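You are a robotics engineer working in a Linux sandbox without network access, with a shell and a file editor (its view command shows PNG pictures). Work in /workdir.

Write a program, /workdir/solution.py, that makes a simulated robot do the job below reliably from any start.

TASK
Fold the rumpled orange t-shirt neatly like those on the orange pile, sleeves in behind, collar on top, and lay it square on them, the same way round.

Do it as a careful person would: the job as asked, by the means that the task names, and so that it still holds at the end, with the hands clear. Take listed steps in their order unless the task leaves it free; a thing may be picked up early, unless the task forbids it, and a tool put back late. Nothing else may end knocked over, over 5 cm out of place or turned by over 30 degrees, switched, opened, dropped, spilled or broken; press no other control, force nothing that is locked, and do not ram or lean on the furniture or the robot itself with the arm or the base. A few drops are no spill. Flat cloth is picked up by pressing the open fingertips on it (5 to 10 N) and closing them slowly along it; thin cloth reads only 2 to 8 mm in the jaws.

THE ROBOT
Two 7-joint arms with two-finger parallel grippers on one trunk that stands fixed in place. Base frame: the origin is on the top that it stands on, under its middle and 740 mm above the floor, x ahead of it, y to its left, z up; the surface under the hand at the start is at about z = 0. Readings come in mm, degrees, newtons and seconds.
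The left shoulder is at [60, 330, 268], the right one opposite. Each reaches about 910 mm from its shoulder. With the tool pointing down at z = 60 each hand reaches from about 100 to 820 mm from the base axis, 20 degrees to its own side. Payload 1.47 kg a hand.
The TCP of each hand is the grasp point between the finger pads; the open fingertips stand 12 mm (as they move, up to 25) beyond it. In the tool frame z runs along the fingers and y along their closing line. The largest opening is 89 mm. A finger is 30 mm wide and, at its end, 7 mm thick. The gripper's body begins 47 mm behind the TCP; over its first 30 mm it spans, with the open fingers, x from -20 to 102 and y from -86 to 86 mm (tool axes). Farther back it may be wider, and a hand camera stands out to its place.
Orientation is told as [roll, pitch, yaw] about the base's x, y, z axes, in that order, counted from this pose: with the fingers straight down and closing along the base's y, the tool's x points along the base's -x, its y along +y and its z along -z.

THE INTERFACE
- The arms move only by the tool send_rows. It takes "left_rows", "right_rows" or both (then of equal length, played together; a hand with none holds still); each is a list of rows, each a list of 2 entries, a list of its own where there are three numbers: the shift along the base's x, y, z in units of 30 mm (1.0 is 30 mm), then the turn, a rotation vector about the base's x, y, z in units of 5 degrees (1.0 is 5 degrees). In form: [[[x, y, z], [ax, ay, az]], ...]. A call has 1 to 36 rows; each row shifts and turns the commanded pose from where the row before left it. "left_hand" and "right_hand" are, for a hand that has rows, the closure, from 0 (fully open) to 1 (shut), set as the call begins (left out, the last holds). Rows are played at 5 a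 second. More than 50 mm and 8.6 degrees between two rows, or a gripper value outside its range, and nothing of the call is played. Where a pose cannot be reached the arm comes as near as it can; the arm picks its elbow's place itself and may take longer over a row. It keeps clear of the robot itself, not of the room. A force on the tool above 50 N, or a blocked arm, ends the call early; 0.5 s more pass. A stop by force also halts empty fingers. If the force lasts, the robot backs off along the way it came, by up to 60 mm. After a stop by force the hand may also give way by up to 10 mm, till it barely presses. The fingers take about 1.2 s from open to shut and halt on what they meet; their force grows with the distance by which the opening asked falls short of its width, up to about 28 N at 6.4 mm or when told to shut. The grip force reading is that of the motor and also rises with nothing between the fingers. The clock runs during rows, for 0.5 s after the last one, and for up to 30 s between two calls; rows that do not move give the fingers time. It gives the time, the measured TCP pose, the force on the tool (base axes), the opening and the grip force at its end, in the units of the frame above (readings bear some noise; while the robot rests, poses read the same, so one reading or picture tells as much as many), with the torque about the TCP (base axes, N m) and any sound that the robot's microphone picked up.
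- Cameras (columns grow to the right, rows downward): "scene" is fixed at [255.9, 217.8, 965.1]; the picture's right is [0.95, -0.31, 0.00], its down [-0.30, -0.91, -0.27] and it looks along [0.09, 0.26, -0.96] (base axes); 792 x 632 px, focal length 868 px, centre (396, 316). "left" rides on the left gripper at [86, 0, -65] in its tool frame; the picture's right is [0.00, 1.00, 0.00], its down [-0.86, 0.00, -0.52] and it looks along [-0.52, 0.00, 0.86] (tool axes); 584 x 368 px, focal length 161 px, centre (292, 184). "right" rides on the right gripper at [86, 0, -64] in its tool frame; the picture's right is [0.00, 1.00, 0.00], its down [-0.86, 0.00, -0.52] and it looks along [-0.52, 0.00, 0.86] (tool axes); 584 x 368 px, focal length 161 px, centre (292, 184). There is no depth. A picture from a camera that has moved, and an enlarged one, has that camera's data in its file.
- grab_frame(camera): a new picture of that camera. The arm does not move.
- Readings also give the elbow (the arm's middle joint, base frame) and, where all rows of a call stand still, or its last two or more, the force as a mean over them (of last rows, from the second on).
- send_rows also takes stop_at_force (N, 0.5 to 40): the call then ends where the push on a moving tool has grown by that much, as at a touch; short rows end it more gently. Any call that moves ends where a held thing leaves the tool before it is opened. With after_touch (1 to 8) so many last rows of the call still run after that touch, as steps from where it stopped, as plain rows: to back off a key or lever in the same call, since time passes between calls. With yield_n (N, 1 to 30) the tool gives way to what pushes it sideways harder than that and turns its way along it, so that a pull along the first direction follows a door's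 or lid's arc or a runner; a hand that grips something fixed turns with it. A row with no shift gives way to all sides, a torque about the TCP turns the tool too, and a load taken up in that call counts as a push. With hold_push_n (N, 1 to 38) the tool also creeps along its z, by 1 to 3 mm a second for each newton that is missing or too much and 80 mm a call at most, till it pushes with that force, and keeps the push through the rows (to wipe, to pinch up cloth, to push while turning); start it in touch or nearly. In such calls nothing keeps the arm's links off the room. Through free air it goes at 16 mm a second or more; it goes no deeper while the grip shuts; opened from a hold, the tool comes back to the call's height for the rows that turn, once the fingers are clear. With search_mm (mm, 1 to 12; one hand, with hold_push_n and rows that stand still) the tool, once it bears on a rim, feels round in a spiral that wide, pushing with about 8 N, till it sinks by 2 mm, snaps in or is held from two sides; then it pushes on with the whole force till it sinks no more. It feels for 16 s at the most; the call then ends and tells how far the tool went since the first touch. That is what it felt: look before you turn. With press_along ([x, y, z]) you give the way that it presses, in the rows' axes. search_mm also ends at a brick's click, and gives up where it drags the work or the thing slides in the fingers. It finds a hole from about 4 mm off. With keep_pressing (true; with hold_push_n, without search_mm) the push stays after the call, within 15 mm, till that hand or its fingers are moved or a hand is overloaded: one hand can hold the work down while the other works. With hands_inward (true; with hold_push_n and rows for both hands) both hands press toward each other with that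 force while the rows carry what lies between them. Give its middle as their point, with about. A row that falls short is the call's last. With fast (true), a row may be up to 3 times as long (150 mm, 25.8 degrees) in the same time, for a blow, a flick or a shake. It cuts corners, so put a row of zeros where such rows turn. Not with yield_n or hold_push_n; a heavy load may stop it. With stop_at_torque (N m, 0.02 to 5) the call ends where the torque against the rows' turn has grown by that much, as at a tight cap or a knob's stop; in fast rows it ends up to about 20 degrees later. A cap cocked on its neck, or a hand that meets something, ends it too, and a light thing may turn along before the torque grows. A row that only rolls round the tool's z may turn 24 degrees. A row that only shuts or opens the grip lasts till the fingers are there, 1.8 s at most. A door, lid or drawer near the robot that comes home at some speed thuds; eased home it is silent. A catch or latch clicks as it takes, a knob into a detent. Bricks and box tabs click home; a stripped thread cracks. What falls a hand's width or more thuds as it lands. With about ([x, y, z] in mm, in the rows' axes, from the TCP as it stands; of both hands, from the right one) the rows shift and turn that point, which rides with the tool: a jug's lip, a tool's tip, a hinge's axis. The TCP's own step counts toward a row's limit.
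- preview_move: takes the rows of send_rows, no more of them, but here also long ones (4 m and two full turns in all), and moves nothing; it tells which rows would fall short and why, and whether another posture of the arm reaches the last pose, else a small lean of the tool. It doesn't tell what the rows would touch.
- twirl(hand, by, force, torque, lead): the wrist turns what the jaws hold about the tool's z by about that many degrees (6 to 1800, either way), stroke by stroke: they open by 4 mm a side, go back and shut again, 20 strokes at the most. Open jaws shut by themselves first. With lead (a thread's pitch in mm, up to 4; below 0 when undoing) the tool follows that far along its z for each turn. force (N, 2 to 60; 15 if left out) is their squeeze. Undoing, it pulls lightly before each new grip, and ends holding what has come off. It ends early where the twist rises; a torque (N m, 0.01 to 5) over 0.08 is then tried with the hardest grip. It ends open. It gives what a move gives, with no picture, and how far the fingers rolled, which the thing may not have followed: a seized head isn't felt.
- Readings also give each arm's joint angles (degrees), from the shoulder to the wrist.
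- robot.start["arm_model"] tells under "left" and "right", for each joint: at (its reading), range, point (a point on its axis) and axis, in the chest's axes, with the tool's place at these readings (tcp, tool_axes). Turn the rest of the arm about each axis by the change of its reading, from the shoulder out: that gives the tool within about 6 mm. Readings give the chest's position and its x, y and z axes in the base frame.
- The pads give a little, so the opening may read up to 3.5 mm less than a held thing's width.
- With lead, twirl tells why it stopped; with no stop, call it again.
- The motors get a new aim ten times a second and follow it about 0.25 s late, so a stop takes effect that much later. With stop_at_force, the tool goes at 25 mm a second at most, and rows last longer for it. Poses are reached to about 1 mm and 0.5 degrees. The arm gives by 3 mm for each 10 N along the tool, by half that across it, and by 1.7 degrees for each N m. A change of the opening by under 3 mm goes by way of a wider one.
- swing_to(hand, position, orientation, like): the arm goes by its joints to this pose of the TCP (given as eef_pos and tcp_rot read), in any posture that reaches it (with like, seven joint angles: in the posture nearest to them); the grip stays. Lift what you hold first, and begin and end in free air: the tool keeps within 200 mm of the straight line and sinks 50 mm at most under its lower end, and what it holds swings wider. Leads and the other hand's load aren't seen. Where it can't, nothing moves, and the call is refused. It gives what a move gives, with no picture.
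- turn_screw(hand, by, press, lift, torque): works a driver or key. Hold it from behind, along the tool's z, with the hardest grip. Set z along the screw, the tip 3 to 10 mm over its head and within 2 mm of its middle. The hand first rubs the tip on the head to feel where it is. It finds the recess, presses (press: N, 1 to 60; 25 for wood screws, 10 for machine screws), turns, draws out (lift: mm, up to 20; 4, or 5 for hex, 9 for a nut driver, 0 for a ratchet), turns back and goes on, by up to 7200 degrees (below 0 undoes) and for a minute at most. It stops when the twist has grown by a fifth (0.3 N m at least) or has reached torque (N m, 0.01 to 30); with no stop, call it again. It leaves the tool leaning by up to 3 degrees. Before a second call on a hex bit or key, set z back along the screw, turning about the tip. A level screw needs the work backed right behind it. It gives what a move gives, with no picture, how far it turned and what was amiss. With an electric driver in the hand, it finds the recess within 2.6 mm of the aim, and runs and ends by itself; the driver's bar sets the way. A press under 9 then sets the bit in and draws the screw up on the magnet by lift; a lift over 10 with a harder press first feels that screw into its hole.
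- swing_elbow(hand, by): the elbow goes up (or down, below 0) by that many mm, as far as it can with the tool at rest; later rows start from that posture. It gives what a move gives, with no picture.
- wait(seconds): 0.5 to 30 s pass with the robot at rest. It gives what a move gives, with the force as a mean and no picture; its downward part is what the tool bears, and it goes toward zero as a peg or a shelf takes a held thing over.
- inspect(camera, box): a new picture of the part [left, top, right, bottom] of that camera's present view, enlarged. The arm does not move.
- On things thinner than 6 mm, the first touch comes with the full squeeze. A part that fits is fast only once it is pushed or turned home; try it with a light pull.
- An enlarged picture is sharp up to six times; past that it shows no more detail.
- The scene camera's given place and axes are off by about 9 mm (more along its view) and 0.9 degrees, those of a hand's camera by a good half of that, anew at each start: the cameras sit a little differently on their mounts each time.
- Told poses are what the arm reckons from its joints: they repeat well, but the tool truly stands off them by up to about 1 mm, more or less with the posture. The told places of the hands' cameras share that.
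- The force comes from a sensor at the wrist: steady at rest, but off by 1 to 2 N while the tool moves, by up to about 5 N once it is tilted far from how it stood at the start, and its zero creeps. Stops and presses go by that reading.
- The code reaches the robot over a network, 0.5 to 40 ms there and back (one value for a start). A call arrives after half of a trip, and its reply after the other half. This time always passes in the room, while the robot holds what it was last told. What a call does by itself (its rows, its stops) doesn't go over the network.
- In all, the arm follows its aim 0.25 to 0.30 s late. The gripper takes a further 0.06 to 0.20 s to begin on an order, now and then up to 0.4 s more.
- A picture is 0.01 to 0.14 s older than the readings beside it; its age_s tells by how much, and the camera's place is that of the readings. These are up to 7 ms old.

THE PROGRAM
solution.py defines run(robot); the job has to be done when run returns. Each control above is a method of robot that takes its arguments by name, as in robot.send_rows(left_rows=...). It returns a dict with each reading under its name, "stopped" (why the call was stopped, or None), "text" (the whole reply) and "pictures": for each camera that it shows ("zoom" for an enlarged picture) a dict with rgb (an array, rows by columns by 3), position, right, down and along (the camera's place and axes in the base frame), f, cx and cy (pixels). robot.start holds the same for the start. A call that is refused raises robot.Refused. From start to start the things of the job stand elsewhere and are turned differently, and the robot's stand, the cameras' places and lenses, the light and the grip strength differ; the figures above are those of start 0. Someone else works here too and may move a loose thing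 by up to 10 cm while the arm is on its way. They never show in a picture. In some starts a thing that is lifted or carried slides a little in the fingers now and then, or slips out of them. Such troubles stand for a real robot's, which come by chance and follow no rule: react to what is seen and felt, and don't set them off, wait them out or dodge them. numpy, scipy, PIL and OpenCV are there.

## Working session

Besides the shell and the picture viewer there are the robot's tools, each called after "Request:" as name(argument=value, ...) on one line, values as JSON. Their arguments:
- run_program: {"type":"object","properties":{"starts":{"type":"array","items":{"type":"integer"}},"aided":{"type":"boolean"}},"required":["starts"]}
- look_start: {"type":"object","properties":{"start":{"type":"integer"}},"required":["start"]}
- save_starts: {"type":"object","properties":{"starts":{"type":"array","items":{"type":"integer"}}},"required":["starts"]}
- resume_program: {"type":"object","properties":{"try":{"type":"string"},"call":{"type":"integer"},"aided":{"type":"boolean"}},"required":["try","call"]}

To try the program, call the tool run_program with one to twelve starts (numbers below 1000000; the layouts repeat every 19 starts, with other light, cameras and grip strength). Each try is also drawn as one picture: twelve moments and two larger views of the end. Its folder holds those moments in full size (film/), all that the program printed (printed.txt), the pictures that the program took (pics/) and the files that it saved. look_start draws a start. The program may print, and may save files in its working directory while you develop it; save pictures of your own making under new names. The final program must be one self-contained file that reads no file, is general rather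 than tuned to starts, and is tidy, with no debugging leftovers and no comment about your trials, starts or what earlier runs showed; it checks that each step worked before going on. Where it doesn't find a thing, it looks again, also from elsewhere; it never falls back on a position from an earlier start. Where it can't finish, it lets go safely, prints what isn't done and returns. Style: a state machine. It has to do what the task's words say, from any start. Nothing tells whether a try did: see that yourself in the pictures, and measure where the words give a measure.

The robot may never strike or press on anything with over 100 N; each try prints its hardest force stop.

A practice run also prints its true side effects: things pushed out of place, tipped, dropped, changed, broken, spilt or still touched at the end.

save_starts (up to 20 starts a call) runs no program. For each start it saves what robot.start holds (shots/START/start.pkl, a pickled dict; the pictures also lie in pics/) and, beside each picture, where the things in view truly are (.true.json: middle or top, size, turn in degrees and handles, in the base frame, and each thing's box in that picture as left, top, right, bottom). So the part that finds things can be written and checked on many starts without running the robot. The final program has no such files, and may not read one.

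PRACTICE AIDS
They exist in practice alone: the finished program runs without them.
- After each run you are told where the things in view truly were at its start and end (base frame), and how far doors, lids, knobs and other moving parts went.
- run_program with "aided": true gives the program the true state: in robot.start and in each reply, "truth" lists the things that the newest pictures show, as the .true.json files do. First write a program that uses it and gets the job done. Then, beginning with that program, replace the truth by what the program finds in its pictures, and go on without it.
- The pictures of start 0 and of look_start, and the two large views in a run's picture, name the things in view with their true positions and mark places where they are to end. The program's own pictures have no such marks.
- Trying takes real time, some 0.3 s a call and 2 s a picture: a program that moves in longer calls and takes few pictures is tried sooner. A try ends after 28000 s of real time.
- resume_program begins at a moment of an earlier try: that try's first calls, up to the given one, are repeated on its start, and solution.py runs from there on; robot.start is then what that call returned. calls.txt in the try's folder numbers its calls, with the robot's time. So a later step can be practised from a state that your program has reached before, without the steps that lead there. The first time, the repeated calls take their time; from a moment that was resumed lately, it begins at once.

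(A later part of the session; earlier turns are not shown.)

```bash
cd /workdir; wc -l src/*.py; cat src/c_job.py
```

```text
  370 src/a_vision.py
  222 src/b_arms.py
  521 src/c_job.py
 1113 total


# ------------------------------------------------------------------- the job

OVERVIEW = Aim(vec(437, 499, 564), 15, 22)      # the left hand looks down on the folding place
ASIDE = {'left': Aim(vec(380, 690, 420), 45), 'right': Aim(vec(380, -330, 300), 0)}
FOLDING_PLACE = [(x, y, 0) for x in (110, 640) for y in (170, 790)]
LANE = 405.                  # x along which the shirt is drawn out
NEAREST = 212.               # least x for the right hand before the left arm's foot
RIGHT_REACH = 825.
FOLDED_WIDTH = 205.
MOST_STEPS = 45

Grip = namedtuple('Grip', 'top bottom top_mark bottom_mark')
Grip.__doc__ = 'Places on the table for the right and the left hand, and the points of the pattern that they take.'


def around(centre, z, radius):
    return [at(corner, z) for corner in rectangle(centre, 0, 2 * radius, 2 * radius)]


def grasp(hand, point, heading, z=0.):
    """An aim at the point, as near to the heading (or its reverse) as the arm's reach allows."""
    straight = azimuth(hand, point)
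    freedom = np.interp(span(hand, point), (700, 760, 820), (90, 40, 22))
    heading = np.clip(wrap(heading, straight + 10, 180), straight - freedom, straight + freedom)
    crowded = np.interp(span('left', point), (250, 320), (1, 0)) if hand == 'right' else 0
    if crowded:              # lean away from the left arm
        heading = np.clip(heading, straight - 20 + 35 * crowded, straight + 30)
    return Aim(at(point, z), heading, 30 * crowded)


def below_top_edge(across):
    return vec(across, 18 + np.interp(across, *np.transpose([NECK, SHOULDER_SEAM, SLEEVE_TIP])))


def straight_edge(points, along):
    """A robust line through the points: where it is at each place along the given bearing, and its bearing."""
    s, t = (points @ turning(along)).T
    slope, offset = least_squares(lambda p: p[0] * (s - s.mean()) + p[1] - t, (0, np.median(t)),
                                  loss='soft_l1', f_scale=1.5).x
    return turning(along) @ vec(s.mean(), offset), along + math.degrees(math.atan(slope))


class Strip:
    """A shirt that lies face down with its far side folded over, in axes along that fold."""

    def __init__(self, shirt, guess):
        local = (shirt.outline - shirt.centre) @ turning(guess)
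        first, last = local[:, 0].min(), local[:, 0].max()
        far = (local[:, 1] < -30) & (local[:, 0] > first + 60) & (local[:, 0] < last - 35)
        if far.sum() < 100:
            raise Setback('there is no long fold to be seen')
        self.origin, self.angle = straight_edge(shirt.outline[far], guess)
        self.outline = self.local(shirt.outline)
        self.waviness = float(np.percentile(abs(self.outline[far, 1]), 90))
        top = self.outline[(self.outline[:, 1] > 20) & (self.outline[:, 1] < 190), 0].min()
        collar = OUTLINE[(abs(OUTLINE[:, 0]) < 85) & (OUTLINE[:, 1] < 40)]
        middle = self.table(vec(top, FOLDED_WIDTH / 2))
        move, self.collar_miss = shirt.snap(middle + collar[:, ::-1] @ turning(self.angle).T, middle)
        self.origin = self.table(vec(self.local(move(middle))[0], 0))
        self.outline = self.local(shirt.outline)
        self.collar = float(self.local(move(middle))[1])
        hem = self.outline[(self.outline[:, 0] > 300) & (self.outline[:, 1] > 30) & (self.outline[:, 1] < 170)]
        self.length = float(np.median(hem[:, 0])) if len(hem) else 0.

    def local(self, points):
        """Distances from the collar toward the hem, and from the far fold toward the robot."""
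        return (points - self.origin) @ turning(self.angle)

    def table(self, points):
        return self.origin + points @ turning(self.angle).T

    def sides(self, first, last):
        """Far and near edge between these distances from the collar."""
        across = self.outline[(self.outline[:, 0] > first) & (self.outline[:, 0] < last), 1]
        far, near = across[across < 100], across[across >= 100]
        if not len(far) or not len(near):
            raise Setback('the shirt is shorter than it should be')
        return float(np.median(far)), float(np.median(near))

    def top_at(self, across):
        return float(self.outline[abs(self.outline[:, 1] - across) < 3, 0].min(initial=100))


class Job:
    """The state machine: each state does one step and gives the state that follows."""

    def __init__(self, robot):
        self.arms = Arms(robot)
        self.catalogue = fold_catalogue()
        self.pile = self.shirt = self.clearance = self.grip = self.axis = self.trailing = None
        self.table_edge = None
        self.turns = self.placings = 0

    def run(self):
        state = self.survey
        for _ in range(MOST_STEPS):
            try:
                state = state()
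            except (Setback, self.arms.robot.Refused) as trouble:
                print(f'{state.__name__}: {trouble}')
                state = self.recover
            except Hopeless as trouble:
                return self.give_up(trouble)
            if state is None:
                return print('The shirt lies folded on the pile.')
        return self.give_up('too many steps went wrong')

    def give_up(self, reason):
        try:
            self.put_down()
            self.withdraw()
        except (Setback, self.arms.robot.Refused):
            self.arms.open(HANDS, FULL_OPENING)
        print(f'Not done: the shirt does not lie neatly folded on the pile ({reason}).')

    # ---- looking

    def over_pile(self, hand, turn, height, ahead=0.):
        """An aim, turned from the arm's direction, that puts the hand's camera above the pile or ahead of it."""
        heading = azimuth(hand, self.pile.centre) + turn
        axes = tool_axes(heading, 14, 0)
        camera = at(self.pile.centre + ahead * unit(heading), self.pile.top + height)
        return Aim(camera - axes @ vec(86, 0, -65) + tip_offset(axes), heading, 14)

    def pile_view(self, hand, z, radius=190):
        return View(self.arms.picture(hand, around(self.pile.centre, z, radius)), z)

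    def withdraw(self):
        """Both hands go up to where they look from, clear of everything."""
        ways = {'left': [OVERVIEW], 'right': [ASIDE['right']]}
        if self.pile:
            ways['right'] = [self.over_pile('right', 70, 380, 20)]
        if any(self.arms.tip(hand)[2] < 60 for hand in HANDS):
            self.arms.move(**{hand: self.arms.shifted(hand, 70 * UP) for hand in HANDS})
        self.arms.move(pace=48, rest=1, openings=dict.fromkeys(HANDS, FULL_OPENING), **ways)

    def sight_print(self, hand):
        """The camera and the middle of the pile's print, if all of it is in view."""
        view = self.pile_view(hand, self.pile.top)
        pile, score = match_print(self.pile, view, 110, 15)
        whole = sample(morph(view.cloth & view.seen, cv2.MORPH_ERODE, 15), print_of(pile)).all()
        return [(view.camera, print_middle(view, pile))] if score > .75 and whole else []

    def circle_pile(self, hand):
        """Sightings of the print from opposite sides, near and far, straight and aslant."""
        sightings = []
        for turn, height, ahead in ((90, 280, 0), (90, 400, 140), (-90, 400, -30), (-90, 280, 90)):
            self.arms.move(pace=48, rest=1, **{hand: [self.over_pile(hand, turn, height, ahead)]})
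            sightings += self.sight_print(hand)
        return sightings

    def survey(self):
        """Find the pile, set both hand cameras true on its print, and map what is in the way."""
        arms = self.arms
        arms.move(pace=48, left=[OVERVIEW], openings={'left': FULL_OPENING})
        for place in ((430, 30, 330), (400, -120, 430), (330, 100, 430)):
            arms.move(right=[Aim(vec(*place), azimuth('right', place) + 120, 10)],
                      openings={'right': FULL_OPENING})
            self.pile = find_pile(View(arms.picture('right'), 40))
            if self.pile:
                break
        else:
            raise Hopeless('no pile of folded shirts is to be seen')
        sightings = {'right': self.circle_pile('right')}
        arms.move(pace=48, right=[ASIDE['right']])
        sightings['left'] = self.sight_print('left')
        arms.move(pace=48, left=[Aim(vec(520, 280, 400), 20)])
        sightings['left'] += self.circle_pile('left')
        if min(map(len, sightings.values())) < 3:
            raise Setback('the print on the pile was not seen from all sides')
        heights = []
        for hand in HANDS:
            arms.mount[hand], height = calibrate(sightings[hand])
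            heights.append(height)
        arms.move(pace=48, left=[Aim(vec(520, 280, 400), -40), OVERVIEW])
        self.withdraw()
        pile = find_pile(self.pile_view('right', float(np.mean(heights)), 280))
        if not pile:
            raise Setback('the pile could not be measured')
        self.pile = pile
        table = View(arms.picture('left'), 0).table[int(300 - MAP_ORIGIN[1]):int(700 - MAP_ORIGIN[1])]
        self.table_edge = float(np.flatnonzero(table.mean(0) > .2).max(initial=0) + MAP_ORIGIN[0])
        return self.assess

    def follow_pile(self, hand):
        """Note where the pile is now; tells whether its print was seen."""
        pile, score = match_print(self.pile, self.pile_view(hand, self.pile.top, 240), 120, 30)
        if score > .8 and (dist(pile.centre, self.pile.centre) > 6 or abs(pile.angle - self.pile.angle) > 3):
            self.pile = pile
        return score > .8

    def find_shirt(self, camera):
        view = View(camera, 3)
        shadow = pile_shadow(self.pile, view, 14)
        found = outlines(morph(view.cloth & ~shadow, cv2.MORPH_OPEN, 7), 2500)
        if not found:
            return None, view
        hidden = shadow | ~view.seen
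        hidden[:, int(self.table_edge + 6 - MAP_ORIGIN[0]):] = True
        return Shirt(view, found[0], hidden), view

    def look(self):
        """Clear the view and find the shirt: at the folding place, else anywhere on the table."""
        self.withdraw()
        self.follow_pile('right')
        for hand, part in (('left', FOLDING_PLACE), ('left', None), ('right', None)):
            shirt, view = self.find_shirt(self.arms.picture(hand, part))
            if shirt and (part is None or sample(morph(view.seen, cv2.MORPH_ERODE, 7), shirt.outline).mean() > .93):
                if hand == 'left':
                    self.clearance = -depth_in(view.red)
                self.shirt = shirt
                return shirt
        return None

    # ---- spreading the shirt

    def side_grip(self, side, across):
        """A point of the top edge that far from the middle, and that side's hem corner, if both lie free."""
        shirt, pose = self.shirt, self.shirt.pose
        mirror = vec(side, 1)
        mark, corner = below_top_edge(across) * mirror, HEM_CORNER * mirror
        if pose.covered(mark) or pose.covered(corner):
            return None
        to_table, miss = shirt.local(below_top_edge(across - 60) * mirror, 130)
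        top = shirt.within(to_table(mark), 14)
        outward = unit(bearing(pose.place(corner) - pose.place(corner - vec(60, 80) * mirror)))
        bottom = shirt.within(shirt.corner(pose.place(corner), outward) - 22 * outward, 11)
        if miss > 6 or span('right', top) > RIGHT_REACH or min(span('left', top), span('left', bottom)) < 150:
            return None
        if max(top[0], bottom[0]) > self.table_edge - 8 or not -60 < bearing(bottom - top) < 150:
            return None
        return Grip(top, bottom, below_top_edge(across), HEM_CORNER - (13, 18))

    def fold_line(self, side):
        """The two ends of the line on which that side of a flat shirt is folded."""
        shirt, mirror = self.shirt, vec(side, 1)
        near_collar, collar_miss = shirt.local(vec(side * 30, 10), 125)
        near_hem, hem_miss = shirt.local(HEM_CORNER * mirror, 130)
        if collar_miss > 3.5 or hem_miss > 3.5 or abs(wrap(shirt.pose.angle)) > 30:
            return None
        shoulder, hem = vec(122, 43), vec(117, LENGTH - 18)
        return Grip(near_collar(shoulder * mirror), near_hem(hem * mirror), shoulder - (22, 5), hem - (17, 0))

    def loose_end(self, shirt):
        """A grasp on the tip that hung lowest when the shirt was last laid down, else on its most outlying one."""
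        points = shirt.outline[shirt.outline[:, 0] < self.table_edge - 5]
        offsets = points - shirt.centre
        scores = np.hypot(*offsets.T) if self.trailing is None else offsets @ self.trailing
        scores -= 3 * np.maximum(0, 30 - sample(self.clearance, points))
        scores -= 3 * np.maximum(0, 170 - np.hypot(*(points - SHOULDER['left'][:2]).T))
        tip = points[np.argmax(scores)]
        outward = bearing(tip - points_of(shirt.mask & draw([rectangle(tip, 0, 140, 140)])).mean(0))
        return shirt.within(tip - 20 * unit(outward), 12), outward

    def assess(self):
        """Look at the shirt and choose the step that brings it nearest to lying flat, face up."""
        shirt = self.look()
        if shirt is None:
            return self.take_from_pile
        if shirt.area > 75000:
            shirt.recognise(self.catalogue)
        if shirt.fit > .86 and self.turns < 6:
            sides = sorted((1, -1), key=lambda side: shirt.pose.place(vec(side * 150, 150))[0])
            self.turns += 1
            if shirt.fit > .93 and shirt.area > 140000 and len(shirt.ink) > 1200:
                self.grip = self.fold_line(sides[0])
                if self.grip:
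                    return self.fold_far_side
            for across in (142, 175, 210, 245):
                for side in sides:
                    self.grip = self.side_grip(side, across)
                    if self.grip:
                        return self.turn_over
        self.grip = grasp('left', *self.loose_end(shirt))
        return self.shake_out

    def take_from_pile(self):
        """The shirt is on the pile, or lost."""
        if self.follow_pile('right') and not self.placings:
            raise Hopeless('the shirt is nowhere to be seen')
        pile = self.pile
        corner = pile.centre + turning(pile.angle) @ vec(-80, 70)
        self.grip = grasp('left', corner, pile.angle, pile.top + 15)
        self.arms.move(right=[ASIDE['right']])
        return self.shake_out

    def draw_out(self):
        """Hang the shirt from the left hand and lay it out long, its lowest tip toward the right hand."""
        arms = self.arms
        pile = rectangle(self.pile.centre, self.pile.angle, self.pile.length, self.pile.width)
        start = max(240., pile[:, 1].max() + 50)
        tip = arms.tip('left')
        way = [vec(tip[0], tip[1], max(tip[2], 130)), vec(LANE, max(start, (tip[1] + start) / 2), max(tip[2], 450)),
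               vec(LANE, start, 610)]
        arms.move(rest=2, left=[Aim(point, azimuth('left', point)) for point in way])
        way = [vec(LANE, start, 590), vec(LANE + 35, start + 470, 158)]
        arms.move(pace=36, left=[Aim(point, azimuth('left', point)) for point in way])
        self.trailing = vec(0, -1)

    def shake_out(self):
        """Lift the shirt by one end; if it comes out long, the right hand takes the other."""
        arms = self.arms
        self.turns = 0
        if span('left', self.grip.tip) < 900 and dist(self.grip.tip[:2], arms.tip('right')[:2]) < 300:
            arms.move(right=[ASIDE['right']])
        arms.pinch(left=self.grip)
        self.draw_out()
        arms.move(right=[Aim(vec(400, 120, 300), 55, 25)], openings={'right': FULL_OPENING})
        shirt, _ = self.find_shirt(arms.picture('right', [(x, y, 0) for x in (250, 630) for y in (200, 650)]))
        if shirt is None:
            raise Setback('the hanging end was not seen')
        point, outward = self.loose_end(shirt)
        if span('right', point) < RIGHT_REACH:
            self.grip = grasp('right', point, outward)
            return self.spread
        arms.move(left=arms.shifted('left', vec(0, 10, 50 - arms.tip('left')[2])), right=[ASIDE['right']])
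        arms.release(vec(0, 1), ['left'], 40)
        arms.move(left=[Aim(at(point, 200), azimuth('left', point))])
        self.grip = grasp('left', point, outward)
        return self.shake_out

    def hang(self, right, left, most):
        """Raise the shirt between the hands to these points and draw it taut; gives the hands' distance."""
        arms = self.arms
        ways = {}
        for hand, goal in (('left', left), ('right', right)):
            aim = arms.aim(hand)
            ways[hand] = [Aim(at(aim.tip + .25 * (goal - aim.tip), max(aim.tip[2], 140)), (aim.heading + 80) / 2),
                          Aim(goal, 80)]
        arms.move(pace=38, **ways)
        return arms.stretch(most, 12)

    def lay(self, end, axis, width, drop):
        """Lower the hanging shirt away from the robot, so that it lies down without sliding."""
        along, forward = unit(axis), unit(axis - 90)
        steps = [(drop, drop + 30), (drop, drop - 8), (40, 45), (0, 12)]
        right = [at(end - back * forward, z) for back, z in steps]
        self.arms.move(pace=34, right=[Aim(point, 75) for point in right],
                       left=[Aim(point + at(width * along, 0), 82) for point in right])
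        self.arms.release(forward)
        self.trailing = -forward

    def spread(self):
        """Stretch the shirt between its two ends and lay it down."""
        arms = self.arms
        arms.pinch(right=self.grip)
        apart = dist(arms.tip('left'), arms.tip('right')) - 10
        end, axis = vec(self.table_edge - 25, 170), 95
        middle = end - 345 * unit(axis - 90) + 280 * unit(axis)
        half = apart / 2 * unit(axis)
        width = self.hang(at(middle - half, 380), at(middle + half, 380), 620 - apart)
        self.lay(end + max(0, 560 - width) / 2 * unit(axis), axis, width, 345)
        return self.assess

    def free_place(self, grip):
        """Where the right hand is to lay the shirt down, and its axis: clear of the pile and other laundry."""
        pile = self.pile
        from_pile = -depth_in(draw([rectangle(pile.centre, pile.angle, pile.length + 10, pile.width + 10)]))
        pattern = (OUTLINE - grip.top_mark) @ turning(bearing(grip.bottom_mark - grip.top_mark) - 90)
        pattern = pattern[(pattern[:, 0] <= 0) & (pattern[:, 0] > -420)]
        options = []
        for axis in range(88, 104, 2):
            for y in range(230, 310, 4):
                end = vec(self.table_edge - 25 + min(0, axis - 90) * 8, y)
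                points = end + pattern @ turning(axis - 90).T
                cost = (max(0, 60 - sample(from_pile, points).min()) ** 2
                        + 3 * max(0, 25 - sample(self.clearance, points).min()) ** 2 + 3 * (axis - 92) ** 2 + y / 10)
                options.append((cost, axis, end))
        return min(options, key=lambda option: option[0])[1:]

    def turn_by(self, grip):
        """Take shoulder and hem, let the shirt hang from them, and lay it down away from the robot."""
        arms = self.arms
        heading, apart = bearing(grip.bottom - grip.top), dist(grip.top_mark, grip.bottom_mark)
        arms.pinch(right=grasp('right', grip.top, heading), left=grasp('left', grip.bottom, heading))
        if heading < 45:     # the left hand first carries the hem round, over the right arm
            turns = np.linspace(heading, 50, 4)
            arms.move(pace=38, right=arms.shifted('right', *[vec(20 * k, -10 * k, 20 * k + 10) for k in range(4)]),
                      left=[Aim(at(grip.top + (.8 * apart - 10) * unit(turn), 130), turn) for turn in turns])
        axis, end = self.free_place(grip)
        drop = min(365., (end[0] - NEAREST) / unit(axis - 90)[0])
        start = end - drop * unit(axis - 90)
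        width = self.hang(at(start + 15 * unit(axis), 410), at(start + (apart - 20) * unit(axis), 410), 110)
        if abs(width - apart) > 55:
            raise Setback(f'shoulder and hem are {width:.0f} mm apart')
        self.lay(end, axis, width, drop)
        self.axis = axis

    def turn_over(self):
        self.turn_by(self.grip)
        return self.assess

    # ---- folding it

    def fold_far_side(self):
        """Turned over along its fold line, the shirt lands face down with that side on its back."""
        self.turn_by(self.grip)
        return self.fold_near_side

    def look_at_strip(self):
        shirt = self.look()
        if shirt is None or len(shirt.ink) > 400:
            raise Setback('the shirt does not lie face down')
        strip = Strip(shirt, self.axis)
        self.axis = strip.angle
        if strip.waviness > 9 or strip.collar_miss > 4 or not 460 < strip.length < 510:
            raise Setback('the shirt does not lie straight')
        if abs(strip.collar - FOLDED_WIDTH / 2) > 16:
            raise Setback('the collar is not in the middle')
        return shirt, strip

    def fold_near_side(self):
        """Carry the near sleeve and hem corner over onto the back."""
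        arms = self.arms
        shirt, strip = self.look_at_strip()
        along, forward = unit(strip.angle), unit(strip.angle - 90)
        cuff = shirt.corner(strip.table(vec(SLEEVE_TIP[1], strip.collar + SLEEVE_TIP[0])), unit(strip.angle + 105))
        corner = shirt.corner(strip.table(vec(strip.length, strip.collar + HALF_WIDTH)), unit(strip.angle + 45))
        if abs(strip.local(cuff)[1] - strip.collar - SLEEVE_TIP[0]) > 35:
            raise Setback('the near sleeve is not spread')
        if abs(strip.local(corner)[1] - FOLDED_WIDTH / 2 - HALF_WIDTH) > 25:
            raise Setback('the hem is not spread')
        sleeve, hem = cuff + 13 * forward + 3 * along, corner + 5 * forward - 21 * along
        width = (FOLDED_WIDTH + 2 * strip.collar) / 2
        sleeve_way = 2 * (strip.local(sleeve)[1] - width) - 39
        hem_way = 2 * (strip.local(hem)[1] - width) - 31
        arms.pinch(36, right=grasp('right', sleeve, strip.angle - 5), left=grasp('left', hem, strip.angle))
        right = [(10, 35), (.47 * sleeve_way, .56 * sleeve_way), (.67 * sleeve_way, .45 * sleeve_way),
                 (.86 * sleeve_way, .29 * sleeve_way), (sleeve_way, 28)]
        left = [(6, 25, 0), (hem_way, hem_way + 12, 10), (hem_way - 14, 60, 20), (hem_way - 10, 35, 28),
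                (hem_way, 20, 28)]
        arms.move(pace=22, right=[Aim(at(sleeve + s * forward, z), strip.angle - 12) for s, z in right],
                  left=[Aim(at(hem + s * forward, z), strip.angle, 0, roll) for s, z, roll in left])
        arms.open(HANDS, 21)
        arms.move(pace=30, left=arms.shifted('left', at(22 * forward, 10), at(42 * forward, 80)),
                  right=arms.shifted('right', at(24 * forward, 0), at(24 * forward - 15 * along, 70)))
        return self.lay_on_pile

    def abreast(self, apart, *stations):
        """Aims for both hands, side by side at the stations (middle, heading); the left wrist turns only so far."""
        ways = {'left': [], 'right': []}
        for middle, heading in stations:
            half = at(apart / 2 * unit(heading), 0)
            ways['left'].append(Aim(middle + half, min(heading, azimuth('left', middle + half) + 160)))
            ways['right'].append(Aim(middle - half, heading, 14))
        return ways

    def lay_on_pile(self):
        """Lift the strip by its shoulders, lay its lower half on the pile and the upper half back over it."""
        arms = self.arms
        shirt, strip = self.look_at_strip()
        edges = [strip.sides(first, first + 70) for first in range(50, 420, 70)]
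        widths = [near - far for far, near in edges]
        if max(widths) > FOLDED_WIDTH + 25 or min(widths) < FOLDED_WIDTH - 25:
            raise Setback(f'the strip is {min(widths):.0f} to {max(widths):.0f} mm wide')
        far, near = strip.sides(35, 75)
        heading = strip.angle - 90
        spots = {hand: strip.table(vec(strip.top_at(across) + 12, across))
                 for hand, across in (('left', far + 12), ('right', near - 12))}
        arms.move(left=[Aim(at(spots['left'], 300), heading)], right=[Aim(at(spots['right'] - (20, 60), 200), heading, 14)])
        arms.pinch(44, left=Aim(at(spots['left'], 4), heading), right=Aim(at(spots['right'], 4), heading, 14))
        apart = dist(*spots.values())
        middle = (spots['left'] + spots['right']) / 2
        arms.move(pace=32, **self.abreast(apart, (at(middle + 15 * unit(strip.angle), 100), heading),
                                          (vec(475, 245, 330), 25), (vec(430, 170, self.pile.top + 470), 55)))
        for _ in range(2):
            arms.move(pace=30, rest=2, **self.abreast(apart, self.station(-125, 470)))
            before = self.pile
            if not self.follow_pile('left') or self.pile is before:
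                break
        self.placings += 1
        arms.move(pace=22, **self.abreast(apart, self.station(-125, 440), self.station(80, 245),
                                          self.station(205, 200)))
        arms.move(pace=22, **self.abreast(apart, self.station(120, 212), self.station(20, 115),
                                          self.station(-72, 28)))
        arms.open(HANDS, 22)
        back = -unit(self.pile.angle)
        arms.move(pace=20, **{hand: arms.shifted(hand, at(40 * back, 2), at(45 * back, 90)) for hand in HANDS})
        return self.check

    def station(self, along, height):
        pile = self.pile
        return at(pile.centre + along * unit(pile.angle), pile.top + height), pile.angle + 90

    def check(self):
        """The new print must lie over the old one, and nothing may stick out."""
        self.arms.move(left=[Aim(vec(400, 330, 330), 30)])
        self.withdraw()
        view = self.pile_view('right', self.pile.top + 15, 240)
        top, score = match_print(self.pile, view, 80, 21)
        return None

    # ---- when something went wrong

    def put_down(self):
        """Whatever is still held goes back onto the folding place."""
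        arms = self.arms
        holding = [hand for hand in HANDS if arms.holds(hand)]
        keep = holding[0] if holding and max(arms.tip(hand)[2] for hand in holding) > 45 else None
        free = [hand for hand in HANDS if hand != keep]
        arms.open(free, 45)
        arms.move(**{hand: arms.shifted(hand, max(0, 130 - arms.tip(hand)[2]) * UP) for hand in free})
        if keep is None:
            return
        arms.move(**{free[0]: [ASIDE[free[0]]]})
        if keep == 'left':
            self.draw_out()
            arms.move(left=arms.shifted('left', vec(0, 10, 50 - arms.tip('left')[2])))
        else:
            arms.move(right=[Aim(point, 65) for point in (vec(330, 200, 520), vec(300, 370, 480), vec(460, 340, 70))])
        arms.release(vec(0, 1), [keep], 40)

    def recover(self):
        self.put_down()
        return self.assess if self.table_edge else self.survey


def run(robot):
    Job(robot).run()
```

```bash
cd /workdir; cat src/b_arms.py; cat dev/mk.sh; cat dev/wrap.py
```

```text
# ------------------------------------------------------------------ the arms

SHOULDER = {'left': vec(60, 330, 268), 'right': vec(60, -330, 268)}
FULL_OPENING = 89.
EMPTY = 1.                   # jaws that read less hold nothing
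STILL = [[0, 0, 0], [0, 0, 0]]

Aim = namedtuple('Aim', 'tip heading tilt roll', defaults=(0., 0.))
Aim.__doc__ = """Where the fingertips go. The jaws close across the heading; tilt swings the fingers
along it and is changed as reach demands; roll swings them to its left."""


class Setback(Exception):
    """A step did not work out, and the job has to be taken up again from a fresh look."""


class Hopeless(Exception):
    """The job cannot be finished."""


def azimuth(hand, point):
    return bearing(np.asarray(point)[:2] - SHOULDER[hand][:2])


def span(hand, point):
    return dist(np.asarray(point)[:2], SHOULDER[hand][:2])


def tool_axes(heading, tilt, roll):
    angles = np.stack(np.broadcast_arrays(heading, roll, np.negative(tilt)), -1)
    return Rotation.from_euler('ZXY', angles, degrees=True).as_matrix() * (1, -1, -1)


def tip_offset(axes):
    """From the TCP to the lowest edge of the nearly shut fingertips."""
    return 23 * axes[..., 2] - 12 * axes[..., 0] * np.clip(6 * axes[..., 2:, 0], -1, 1)


def tool_pose(hand, aim):
    """TCP and axes for an aim, tilted so that the arm neither stretches out nor backs its elbow into the wall."""
    tilts = aim.tilt + np.arange(-70., 71.)
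    axes = tool_axes(aim.heading, tilts, aim.roll)
    tcps, fingers = aim.tip - tip_offset(axes), axes[..., 2]
    flange = tcps - 247 * fingers - SHOULDER[hand]
    aside = flange - fingers * (flange * fingers).sum(1, keepdims=True)
    wrist = flange - 76 * aside / np.linalg.norm(aside, axis=1, keepdims=True)
    reach = np.linalg.norm(wrist, axis=1)
    upper_arm = np.degrees(np.arctan2(np.hypot(wrist[:, 0], wrist[:, 1]), wrist[:, 2])
                           - np.arccos(np.clip((298 ** 2 + reach ** 2 - 351 ** 2) / (2 * 298 * reach), -1, 1)))
    cost = (abs(tilts - aim.tilt) + 3 * np.maximum(0, reach - 606) + 10 * np.maximum(0, -22 - upper_arm)
            + np.maximum(0, 190 - reach))
    best = int(np.argmin(cost))
    return tcps[best], axes[best]


def blend(a, b, share):
    return Aim(*(p + share * (q - p) for p, q in zip(a, b)))


class Linkage:
    """One arm's joints, to foresee where its elbow drifts as it follows rows with the least joint motion."""

    def __init__(self, model, chest):
        self.zero, self.axes = np.array(model['at']), np.array(model['axis'])
        self.points = np.vstack([model['point'], model['tcp']]) + chest

    def posed(self, angles):
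        axes, points = self.axes.copy(), self.points.copy()
        for joint, angle in enumerate(angles - self.zero):
            turn = Rotation.from_rotvec(axes[joint] * angle, degrees=True).as_matrix()
            axes[joint:] = axes[joint:] @ turn.T
            points[joint:] = points[joint] + (points[joint:] - points[joint]) @ turn.T
        return axes, points

    def step(self, angles, row):
        axes, points = self.posed(angles)
        jacobian = np.vstack([np.cross(axes, points[7] - points[:7]).T / 1000, axes.T])
        return np.degrees(np.linalg.pinv(jacobian, .01) @ vec(*np.multiply(row[0], .03), *np.radians(row[1]) * 5))

    def safe_rows(self, angles, rows):
        """How many of the rows can be played before the elbow nears the wall or hangs far to one side."""
        angles = np.array(angles, float)
        for count, row in enumerate(rows):
            angles += self.step(angles + self.step(angles, row) / 2, row)
            shoulder, elbow, wrist = self.posed(angles)[1][[1, 3, 5]]
            aside = abs((elbow - shoulder)[:2] @ unit(bearing(wrist - shoulder) + 90))
            if aside > 150 or aside > 25 and elbow[0] < -65:
                return count
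        return len(rows)


class Arms:
    """Both arms, with their grippers and cameras."""

    def __init__(self, robot):
        self.robot, self.readings = robot, dict(robot.start)
        self.shut = set()
        self.mount = {hand: np.zeros(6) for hand in HANDS}
        self.first = {hand: (robot.start['pictures'][hand], *self.pose(hand)) for hand in HANDS}
        self.linkage = {hand: Linkage(robot.start['arm_model'][hand], robot.start['chest position']) for hand in HANDS}

    def pose(self, hand):
        turn = Rotation.from_euler('xyz', self.readings[hand + '_tcp_rot'], degrees=True).as_matrix()
        return vec(*self.readings[hand + '_eef_pos']), turn * (-1, 1, -1)

    def aim(self, hand):
        tcp, axes = self.pose(hand)
        heading, roll, pitch = Rotation.from_matrix(axes * (1, -1, -1)).as_euler('ZXY', degrees=True)
        return Aim(tcp + tip_offset(axes), wrap(heading, azimuth(hand, tcp)), -pitch, roll)

    def tip(self, hand):
        return self.aim(hand).tip

    def shifted(self, hand, *offsets):
        """Aims at these offsets from where the hand is now."""
        aim = self.aim(hand)
        return [aim._replace(tip=aim.tip + offset) for offset in offsets]

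    def holds(self, hand):
        return hand in self.shut and self.readings[hand + '_gripper_width'] > EMPTY

    def send(self, rows, openings=None, **options):
        """Play rows, as many calls as it takes; gives why they stopped early, if they did."""
        for hand, opening in (openings or {}).items():
            options[hand + '_hand'] = 1 - opening / FULL_OPENING
            (self.shut.discard if opening else self.shut.add)(hand)
        done, total = 0, len(next(iter(rows.values())))
        while done < total:
            count = min(36, total - done)
            if 'hold_push_n' not in options:
                count = min(self.clear_elbow(hand, r[done:done + count]) for hand, r in rows.items())
            reply = self.robot.send_rows(**{hand + '_rows': r[done:done + count] for hand, r in rows.items()},
                                         **options)
            self.readings.update(reply)
            if reply['stopped']:
                return reply['stopped']
            done += count
        return None

    def clear_elbow(self, hand, rows):
        """Swing the elbow up if the rows would soon take it astray; gives how many may then be played."""
        count = self.linkage[hand].safe_rows(self.readings[hand + '_joint angles'], rows)
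        if count < min(len(rows), 4) and rows[0] != STILL:
            self.readings.update(self.robot.swing_elbow(hand=hand, by=120))
            count = self.linkage[hand].safe_rows(self.readings[hand + '_joint angles'], rows)
        return max(count, min(len(rows), 2))

    def rows_for(self, ways, pace):
        aims = {hand: self.aim(hand) for hand in ways}
        poses = {hand: self.pose(hand) for hand in ways}
        rows = {hand: [] for hand in ways}
        for leg in zip(*ways.values()):
            goals = dict(zip(ways, leg))
            count = max(math.ceil(max(dist(goals[hand].tip, aims[hand].tip) / pace,
                                      dist(goals[hand][1:], aims[hand][1:]) / 8, 1)) for hand in ways)
            for share in np.arange(1, count + 1) / count:
                reached = {hand: tool_pose(hand, blend(aims[hand], goals[hand], share)) for hand in ways}
                steps = {hand: (reached[hand][0] - poses[hand][0],
                                Rotation.from_matrix(reached[hand][1] @ poses[hand][1].T).as_rotvec(degrees=True))
                         for hand in ways}
                parts = max(math.ceil(max(np.linalg.norm(shift) / 49, np.linalg.norm(turn) / 8.5, 1))
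                            for shift, turn in steps.values())
                for hand, (shift, turn) in steps.items():
                    rows[hand] += [[(shift / parts / 30).tolist(), (turn / parts / 5).tolist()]] * parts
                poses = reached
            aims = goals
        return rows

    def move(self, pace=42, rest=0, openings=None, **ways):
        """Take each hand through its list of aims, pace mm to a row, and check that it all went well."""
        rows = {hand: r + [STILL] * rest for hand, r in self.rows_for(ways, pace).items()}
        stopped = self.send(rows, openings)
        for hand in sorted(self.shut):
            if not self.holds(hand):
                raise Setback(f'the cloth slipped from the {hand} hand')
        for hand, way in ways.items():
            if dist(self.tip(hand), way[-1].tip) > 15:
                raise Setback(f'the {hand} hand fell short: {stopped}')

    def open(self, hands, opening):
        self.send({hand: [STILL] for hand in hands}, dict.fromkeys(hands, opening))

    def pinch(self, opening=38, **spots):
        """Press the open fingertips on the cloth at each aim, and close them along it."""
        ways = {}
        for hand, spot in spots.items():
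            fingers = tool_pose(hand, spot)[1][:, 2]
            ways[hand] = [spot._replace(tip=spot.tip + offset) for offset in (30 * UP - 70 * fingers, 40 * UP, 9 * UP)]
        self.move(openings=dict.fromkeys(spots, opening), **ways)
        self.send({hand: [STILL] * 5 for hand in spots}, hold_push_n=6)
        self.send({hand: [STILL] for hand in spots}, dict.fromkeys(spots, 0), hold_push_n=6)
        for hand in spots:
            if not self.holds(hand):
                raise Setback(f'the {hand} hand caught no cloth')

    def stretch(self, most, slack):
        """Draw the hands apart until the cloth is taut, then ease off; gives their distance."""
        along = self.tip('left') - self.tip('right')
        along /= np.linalg.norm(along)
        ways = {'left': self.shifted('left', along * most / 2), 'right': self.shifted('right', -along * most / 2)}
        self.send(self.rows_for(ways, 5), stop_at_force=1.6)
        return dist(self.tip('left'), self.tip('right')) - slack

    def release(self, away, hands=HANDS, opening=24):
        """Let go of cloth that lies on something, and back off without lifting it."""
        self.open(hands, opening)
        self.move(pace=30, **{hand: self.shifted(hand, at(8 * away, 12), at(22 * away, 80)) for hand in hands})

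    def picture(self, hand, points=None):
        """A picture by that hand's camera, enlarged to the points if any are given."""
        if points is None:
            return Camera(self.robot.grab_frame(camera=hand)['pictures'][hand], self.mount[hand])
        first, first_tcp, first_axes = self.first[hand]
        tcp, axes = self.pose(hand)
        pixels = Camera(first).project(first_tcp + (np.asarray(points) - tcp) @ axes @ first_axes.T)
        size = vec(*first['rgb'].shape[1::-1])
        low = np.clip(pixels.min(0), 0, size - 40)
        box = [*low, *np.clip(pixels.max(0), low + 40, size)]
        reply = self.robot.inspect(camera=hand, box=[int(edge) for edge in box])
        return Camera(reply['pictures']['zoom'], self.mount[hand])
#!/bin/bash
# mk.sh 'python lines'  -> development build;  mk.sh final -> final build
cd /workdir
cat src/a_vision.py src/b_arms.py src/c_job.py > core.py
if [ "$1" = final ]; then cp core.py solution.py; else (cat core.py dev/wrap.py; echo "$1") > solution.py; fi
python3 -m py_compile solution.py && echo built


# ======================================================= development wrapper
import os, pickle, time, builtins, traceback
_log = open('log.txt', 'a', buffering=1)
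def print(*a): builtins.print(*a, file=_log)
START = int(os.getcwd().rsplit('start', 1)[1].split('_')[0])
I = lambda a: np.round(a).astype(int).tolist()
class Spy:
    def __init__(s, robot):
        s.r, s.start, s.Refused, s.k, s.t0, s.job, s.state = robot, robot.start, robot.Refused, CALL0, time.time(), None, ''
    def send_rows(s, **kw):
        rep = s.r.send_rows(**kw); s.k += 1
        line = '#%d %.0fr %.1fs' % (s.k, time.time() - s.t0, rep['clock'])
        for h in HANDS:
            if h + '_rows' in kw:
                line += ' | %s %s F%s w%.1f ex%d' % (h[0].upper(), I(rep[h + '_eef_pos']), rep[h + '_contact_force'], rep[h + '_gripper_width'], rep[h + '_elbow'][0])
        print(line, ' '.join(k for k in kw if k in ('hold_push_n', 'stop_at_force')))
        for t in rep['text'].split('\n'):
            if ': [' not in t and not any(k in t for k in ('clock', 'gripper_width', 'finger_force', 'truth', 'so far', 'as much as was asked')): print('     !', t[:200])
        s.tell(rep)
        return rep
    def swing_elbow(s, **kw):
        b = s.job.arms.readings[kw['hand'] + '_elbow']; rep = s.r.swing_elbow(**kw); s.k += 1
        print('#%d %.0fr %.1fs swing %s' % (s.k, time.time() - s.t0, rep['clock'], kw['hand']), I(b), I(rep[kw['hand'] + '_elbow']), rep['stopped'] or '')
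        return rep
    def tell(s, rep):
        for t in rep.get('truth') or []:
            if t['name'] == 'orange t-shirt' and VERBOSE: print('     truth', I(t['own_corners']), 'neck', I(t['neck']), t['lies_open'])
    def keep(s, rep, cam, key):
        s.k += 1
        pic = dict(rep['pictures'][key]); pic['jpg'] = cv2.imencode('.jpg', pic.pop('rgb'), [1, 96])[1]
        j = s.job
        name = '%03d_%s_%s' % (s.k, s.state, cam)
        print('#%d picture %s' % (s.k, name))
        pickle.dump({'pic': pic, 'truth': rep.get('truth'), 'mount': j.arms.mount.get(cam), 'pile': tuple(j.pile) if j.pile else None, 'edge': j.table_edge, 'axis': j.axis}, open(name + '.pkl', 'wb'))
        return rep
    def grab_frame(s, camera): return s.keep(s.r.grab_frame(camera=camera), camera, camera)
    def inspect(s, camera, box): return s.keep(s.r.inspect(camera=camera, box=box), camera, 'zoom')
def save_job(job, name):
    d = {k: v for k, v in job.__dict__.items() if k not in ('arms', 'catalogue', 'shirt', 'clearance', 'pile') and not callable(v)}
    d['pile'] = tuple(job.pile) if job.pile else None
    d['grip'] = None
    pickle.dump((d, job.arms.mount, job.arms.first, job.arms.robot.start['arm_model']), open(name, 'wb'))
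def traced(name):
    f = getattr(Job, name)
    def g(self):
        spy = self.arms.robot; spy.state = name
        print('== %s (after call %d)' % (name, spy.k))
        if name in ('turn_over', 'fold_far_side'): print('   grip', I(np.array(self.grip)), round(bearing(self.grip[1] - self.grip[0])))
        if name in ('shake_out', 'spread'): print('   grip', I(self.grip.tip), round(self.grip.heading))
        if STOP_AT(name, self): print('stopping'); self.look(); return None
        try:
            return f(self)
        finally:
            if name == 'survey': print('   pile', np.round(self.pile.centre, 1), np.round(self.pile[1:5], 1), 'edge', self.table_edge, {h: np.round(m, 2).tolist() for h, m in self.arms.mount.items()})
            if name == 'assess' and self.shirt: print('   area', self.shirt.area, 'ink', len(self.shirt.ink), 'fit %.3f' % self.shirt.fit, self.shirt.pose and np.round(self.shirt.pose.values, 2).tolist())
            save_job(self, 'job.pk')
    g.__name__ = name
    setattr(Job, name, g)
for _n in ('survey', 'assess', 'take_from_pile', 'shake_out', 'spread', 'turn_over', 'fold_far_side', 'fold_near_side', 'lay_on_pile', 'check', 'recover'): traced(_n)
_strip = Strip.__init__
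def _s(self, shirt, guess):
    _strip(self, shirt, guess)
    print('   strip angle %.1f wav %.1f collar %.1f miss %.1f len %.0f' % (self.angle, self.waviness, self.collar, self.collar_miss, self.length), 'widths', [round(b - a) for a, b in (self.sides(f, f + 70) for f in range(50, 420, 70))])
Strip.__init__ = _s
CALL0, VERBOSE, RESUME = 0, False, None
STOP_AT = lambda name, job: False
def run(robot):
    try:
        spy = Spy(robot)
        if RESUME:
            d, mount, first, model = pickle.load(open('/workdir/runs/%s/job.pk' % RESUME[0], 'rb'))
            spy.start = {**robot.start, 'arm_model': model, 'pictures': {h: first[h][0] for h in HANDS}}
        job = spy.job = Job(spy)
        if RESUME:
            job.__dict__.update(d); job.pile = Pile(*d['pile']); job.arms.mount, job.arms.first = mount, first
            job.turns = job.placings = 0
            job.__dict__.update(RESUME[2] if len(RESUME) > 2 else {})
            job.survey = getattr(job, RESUME[1])
        job.run()
    except Exception:
        print(traceback.format_exc()); raise
```

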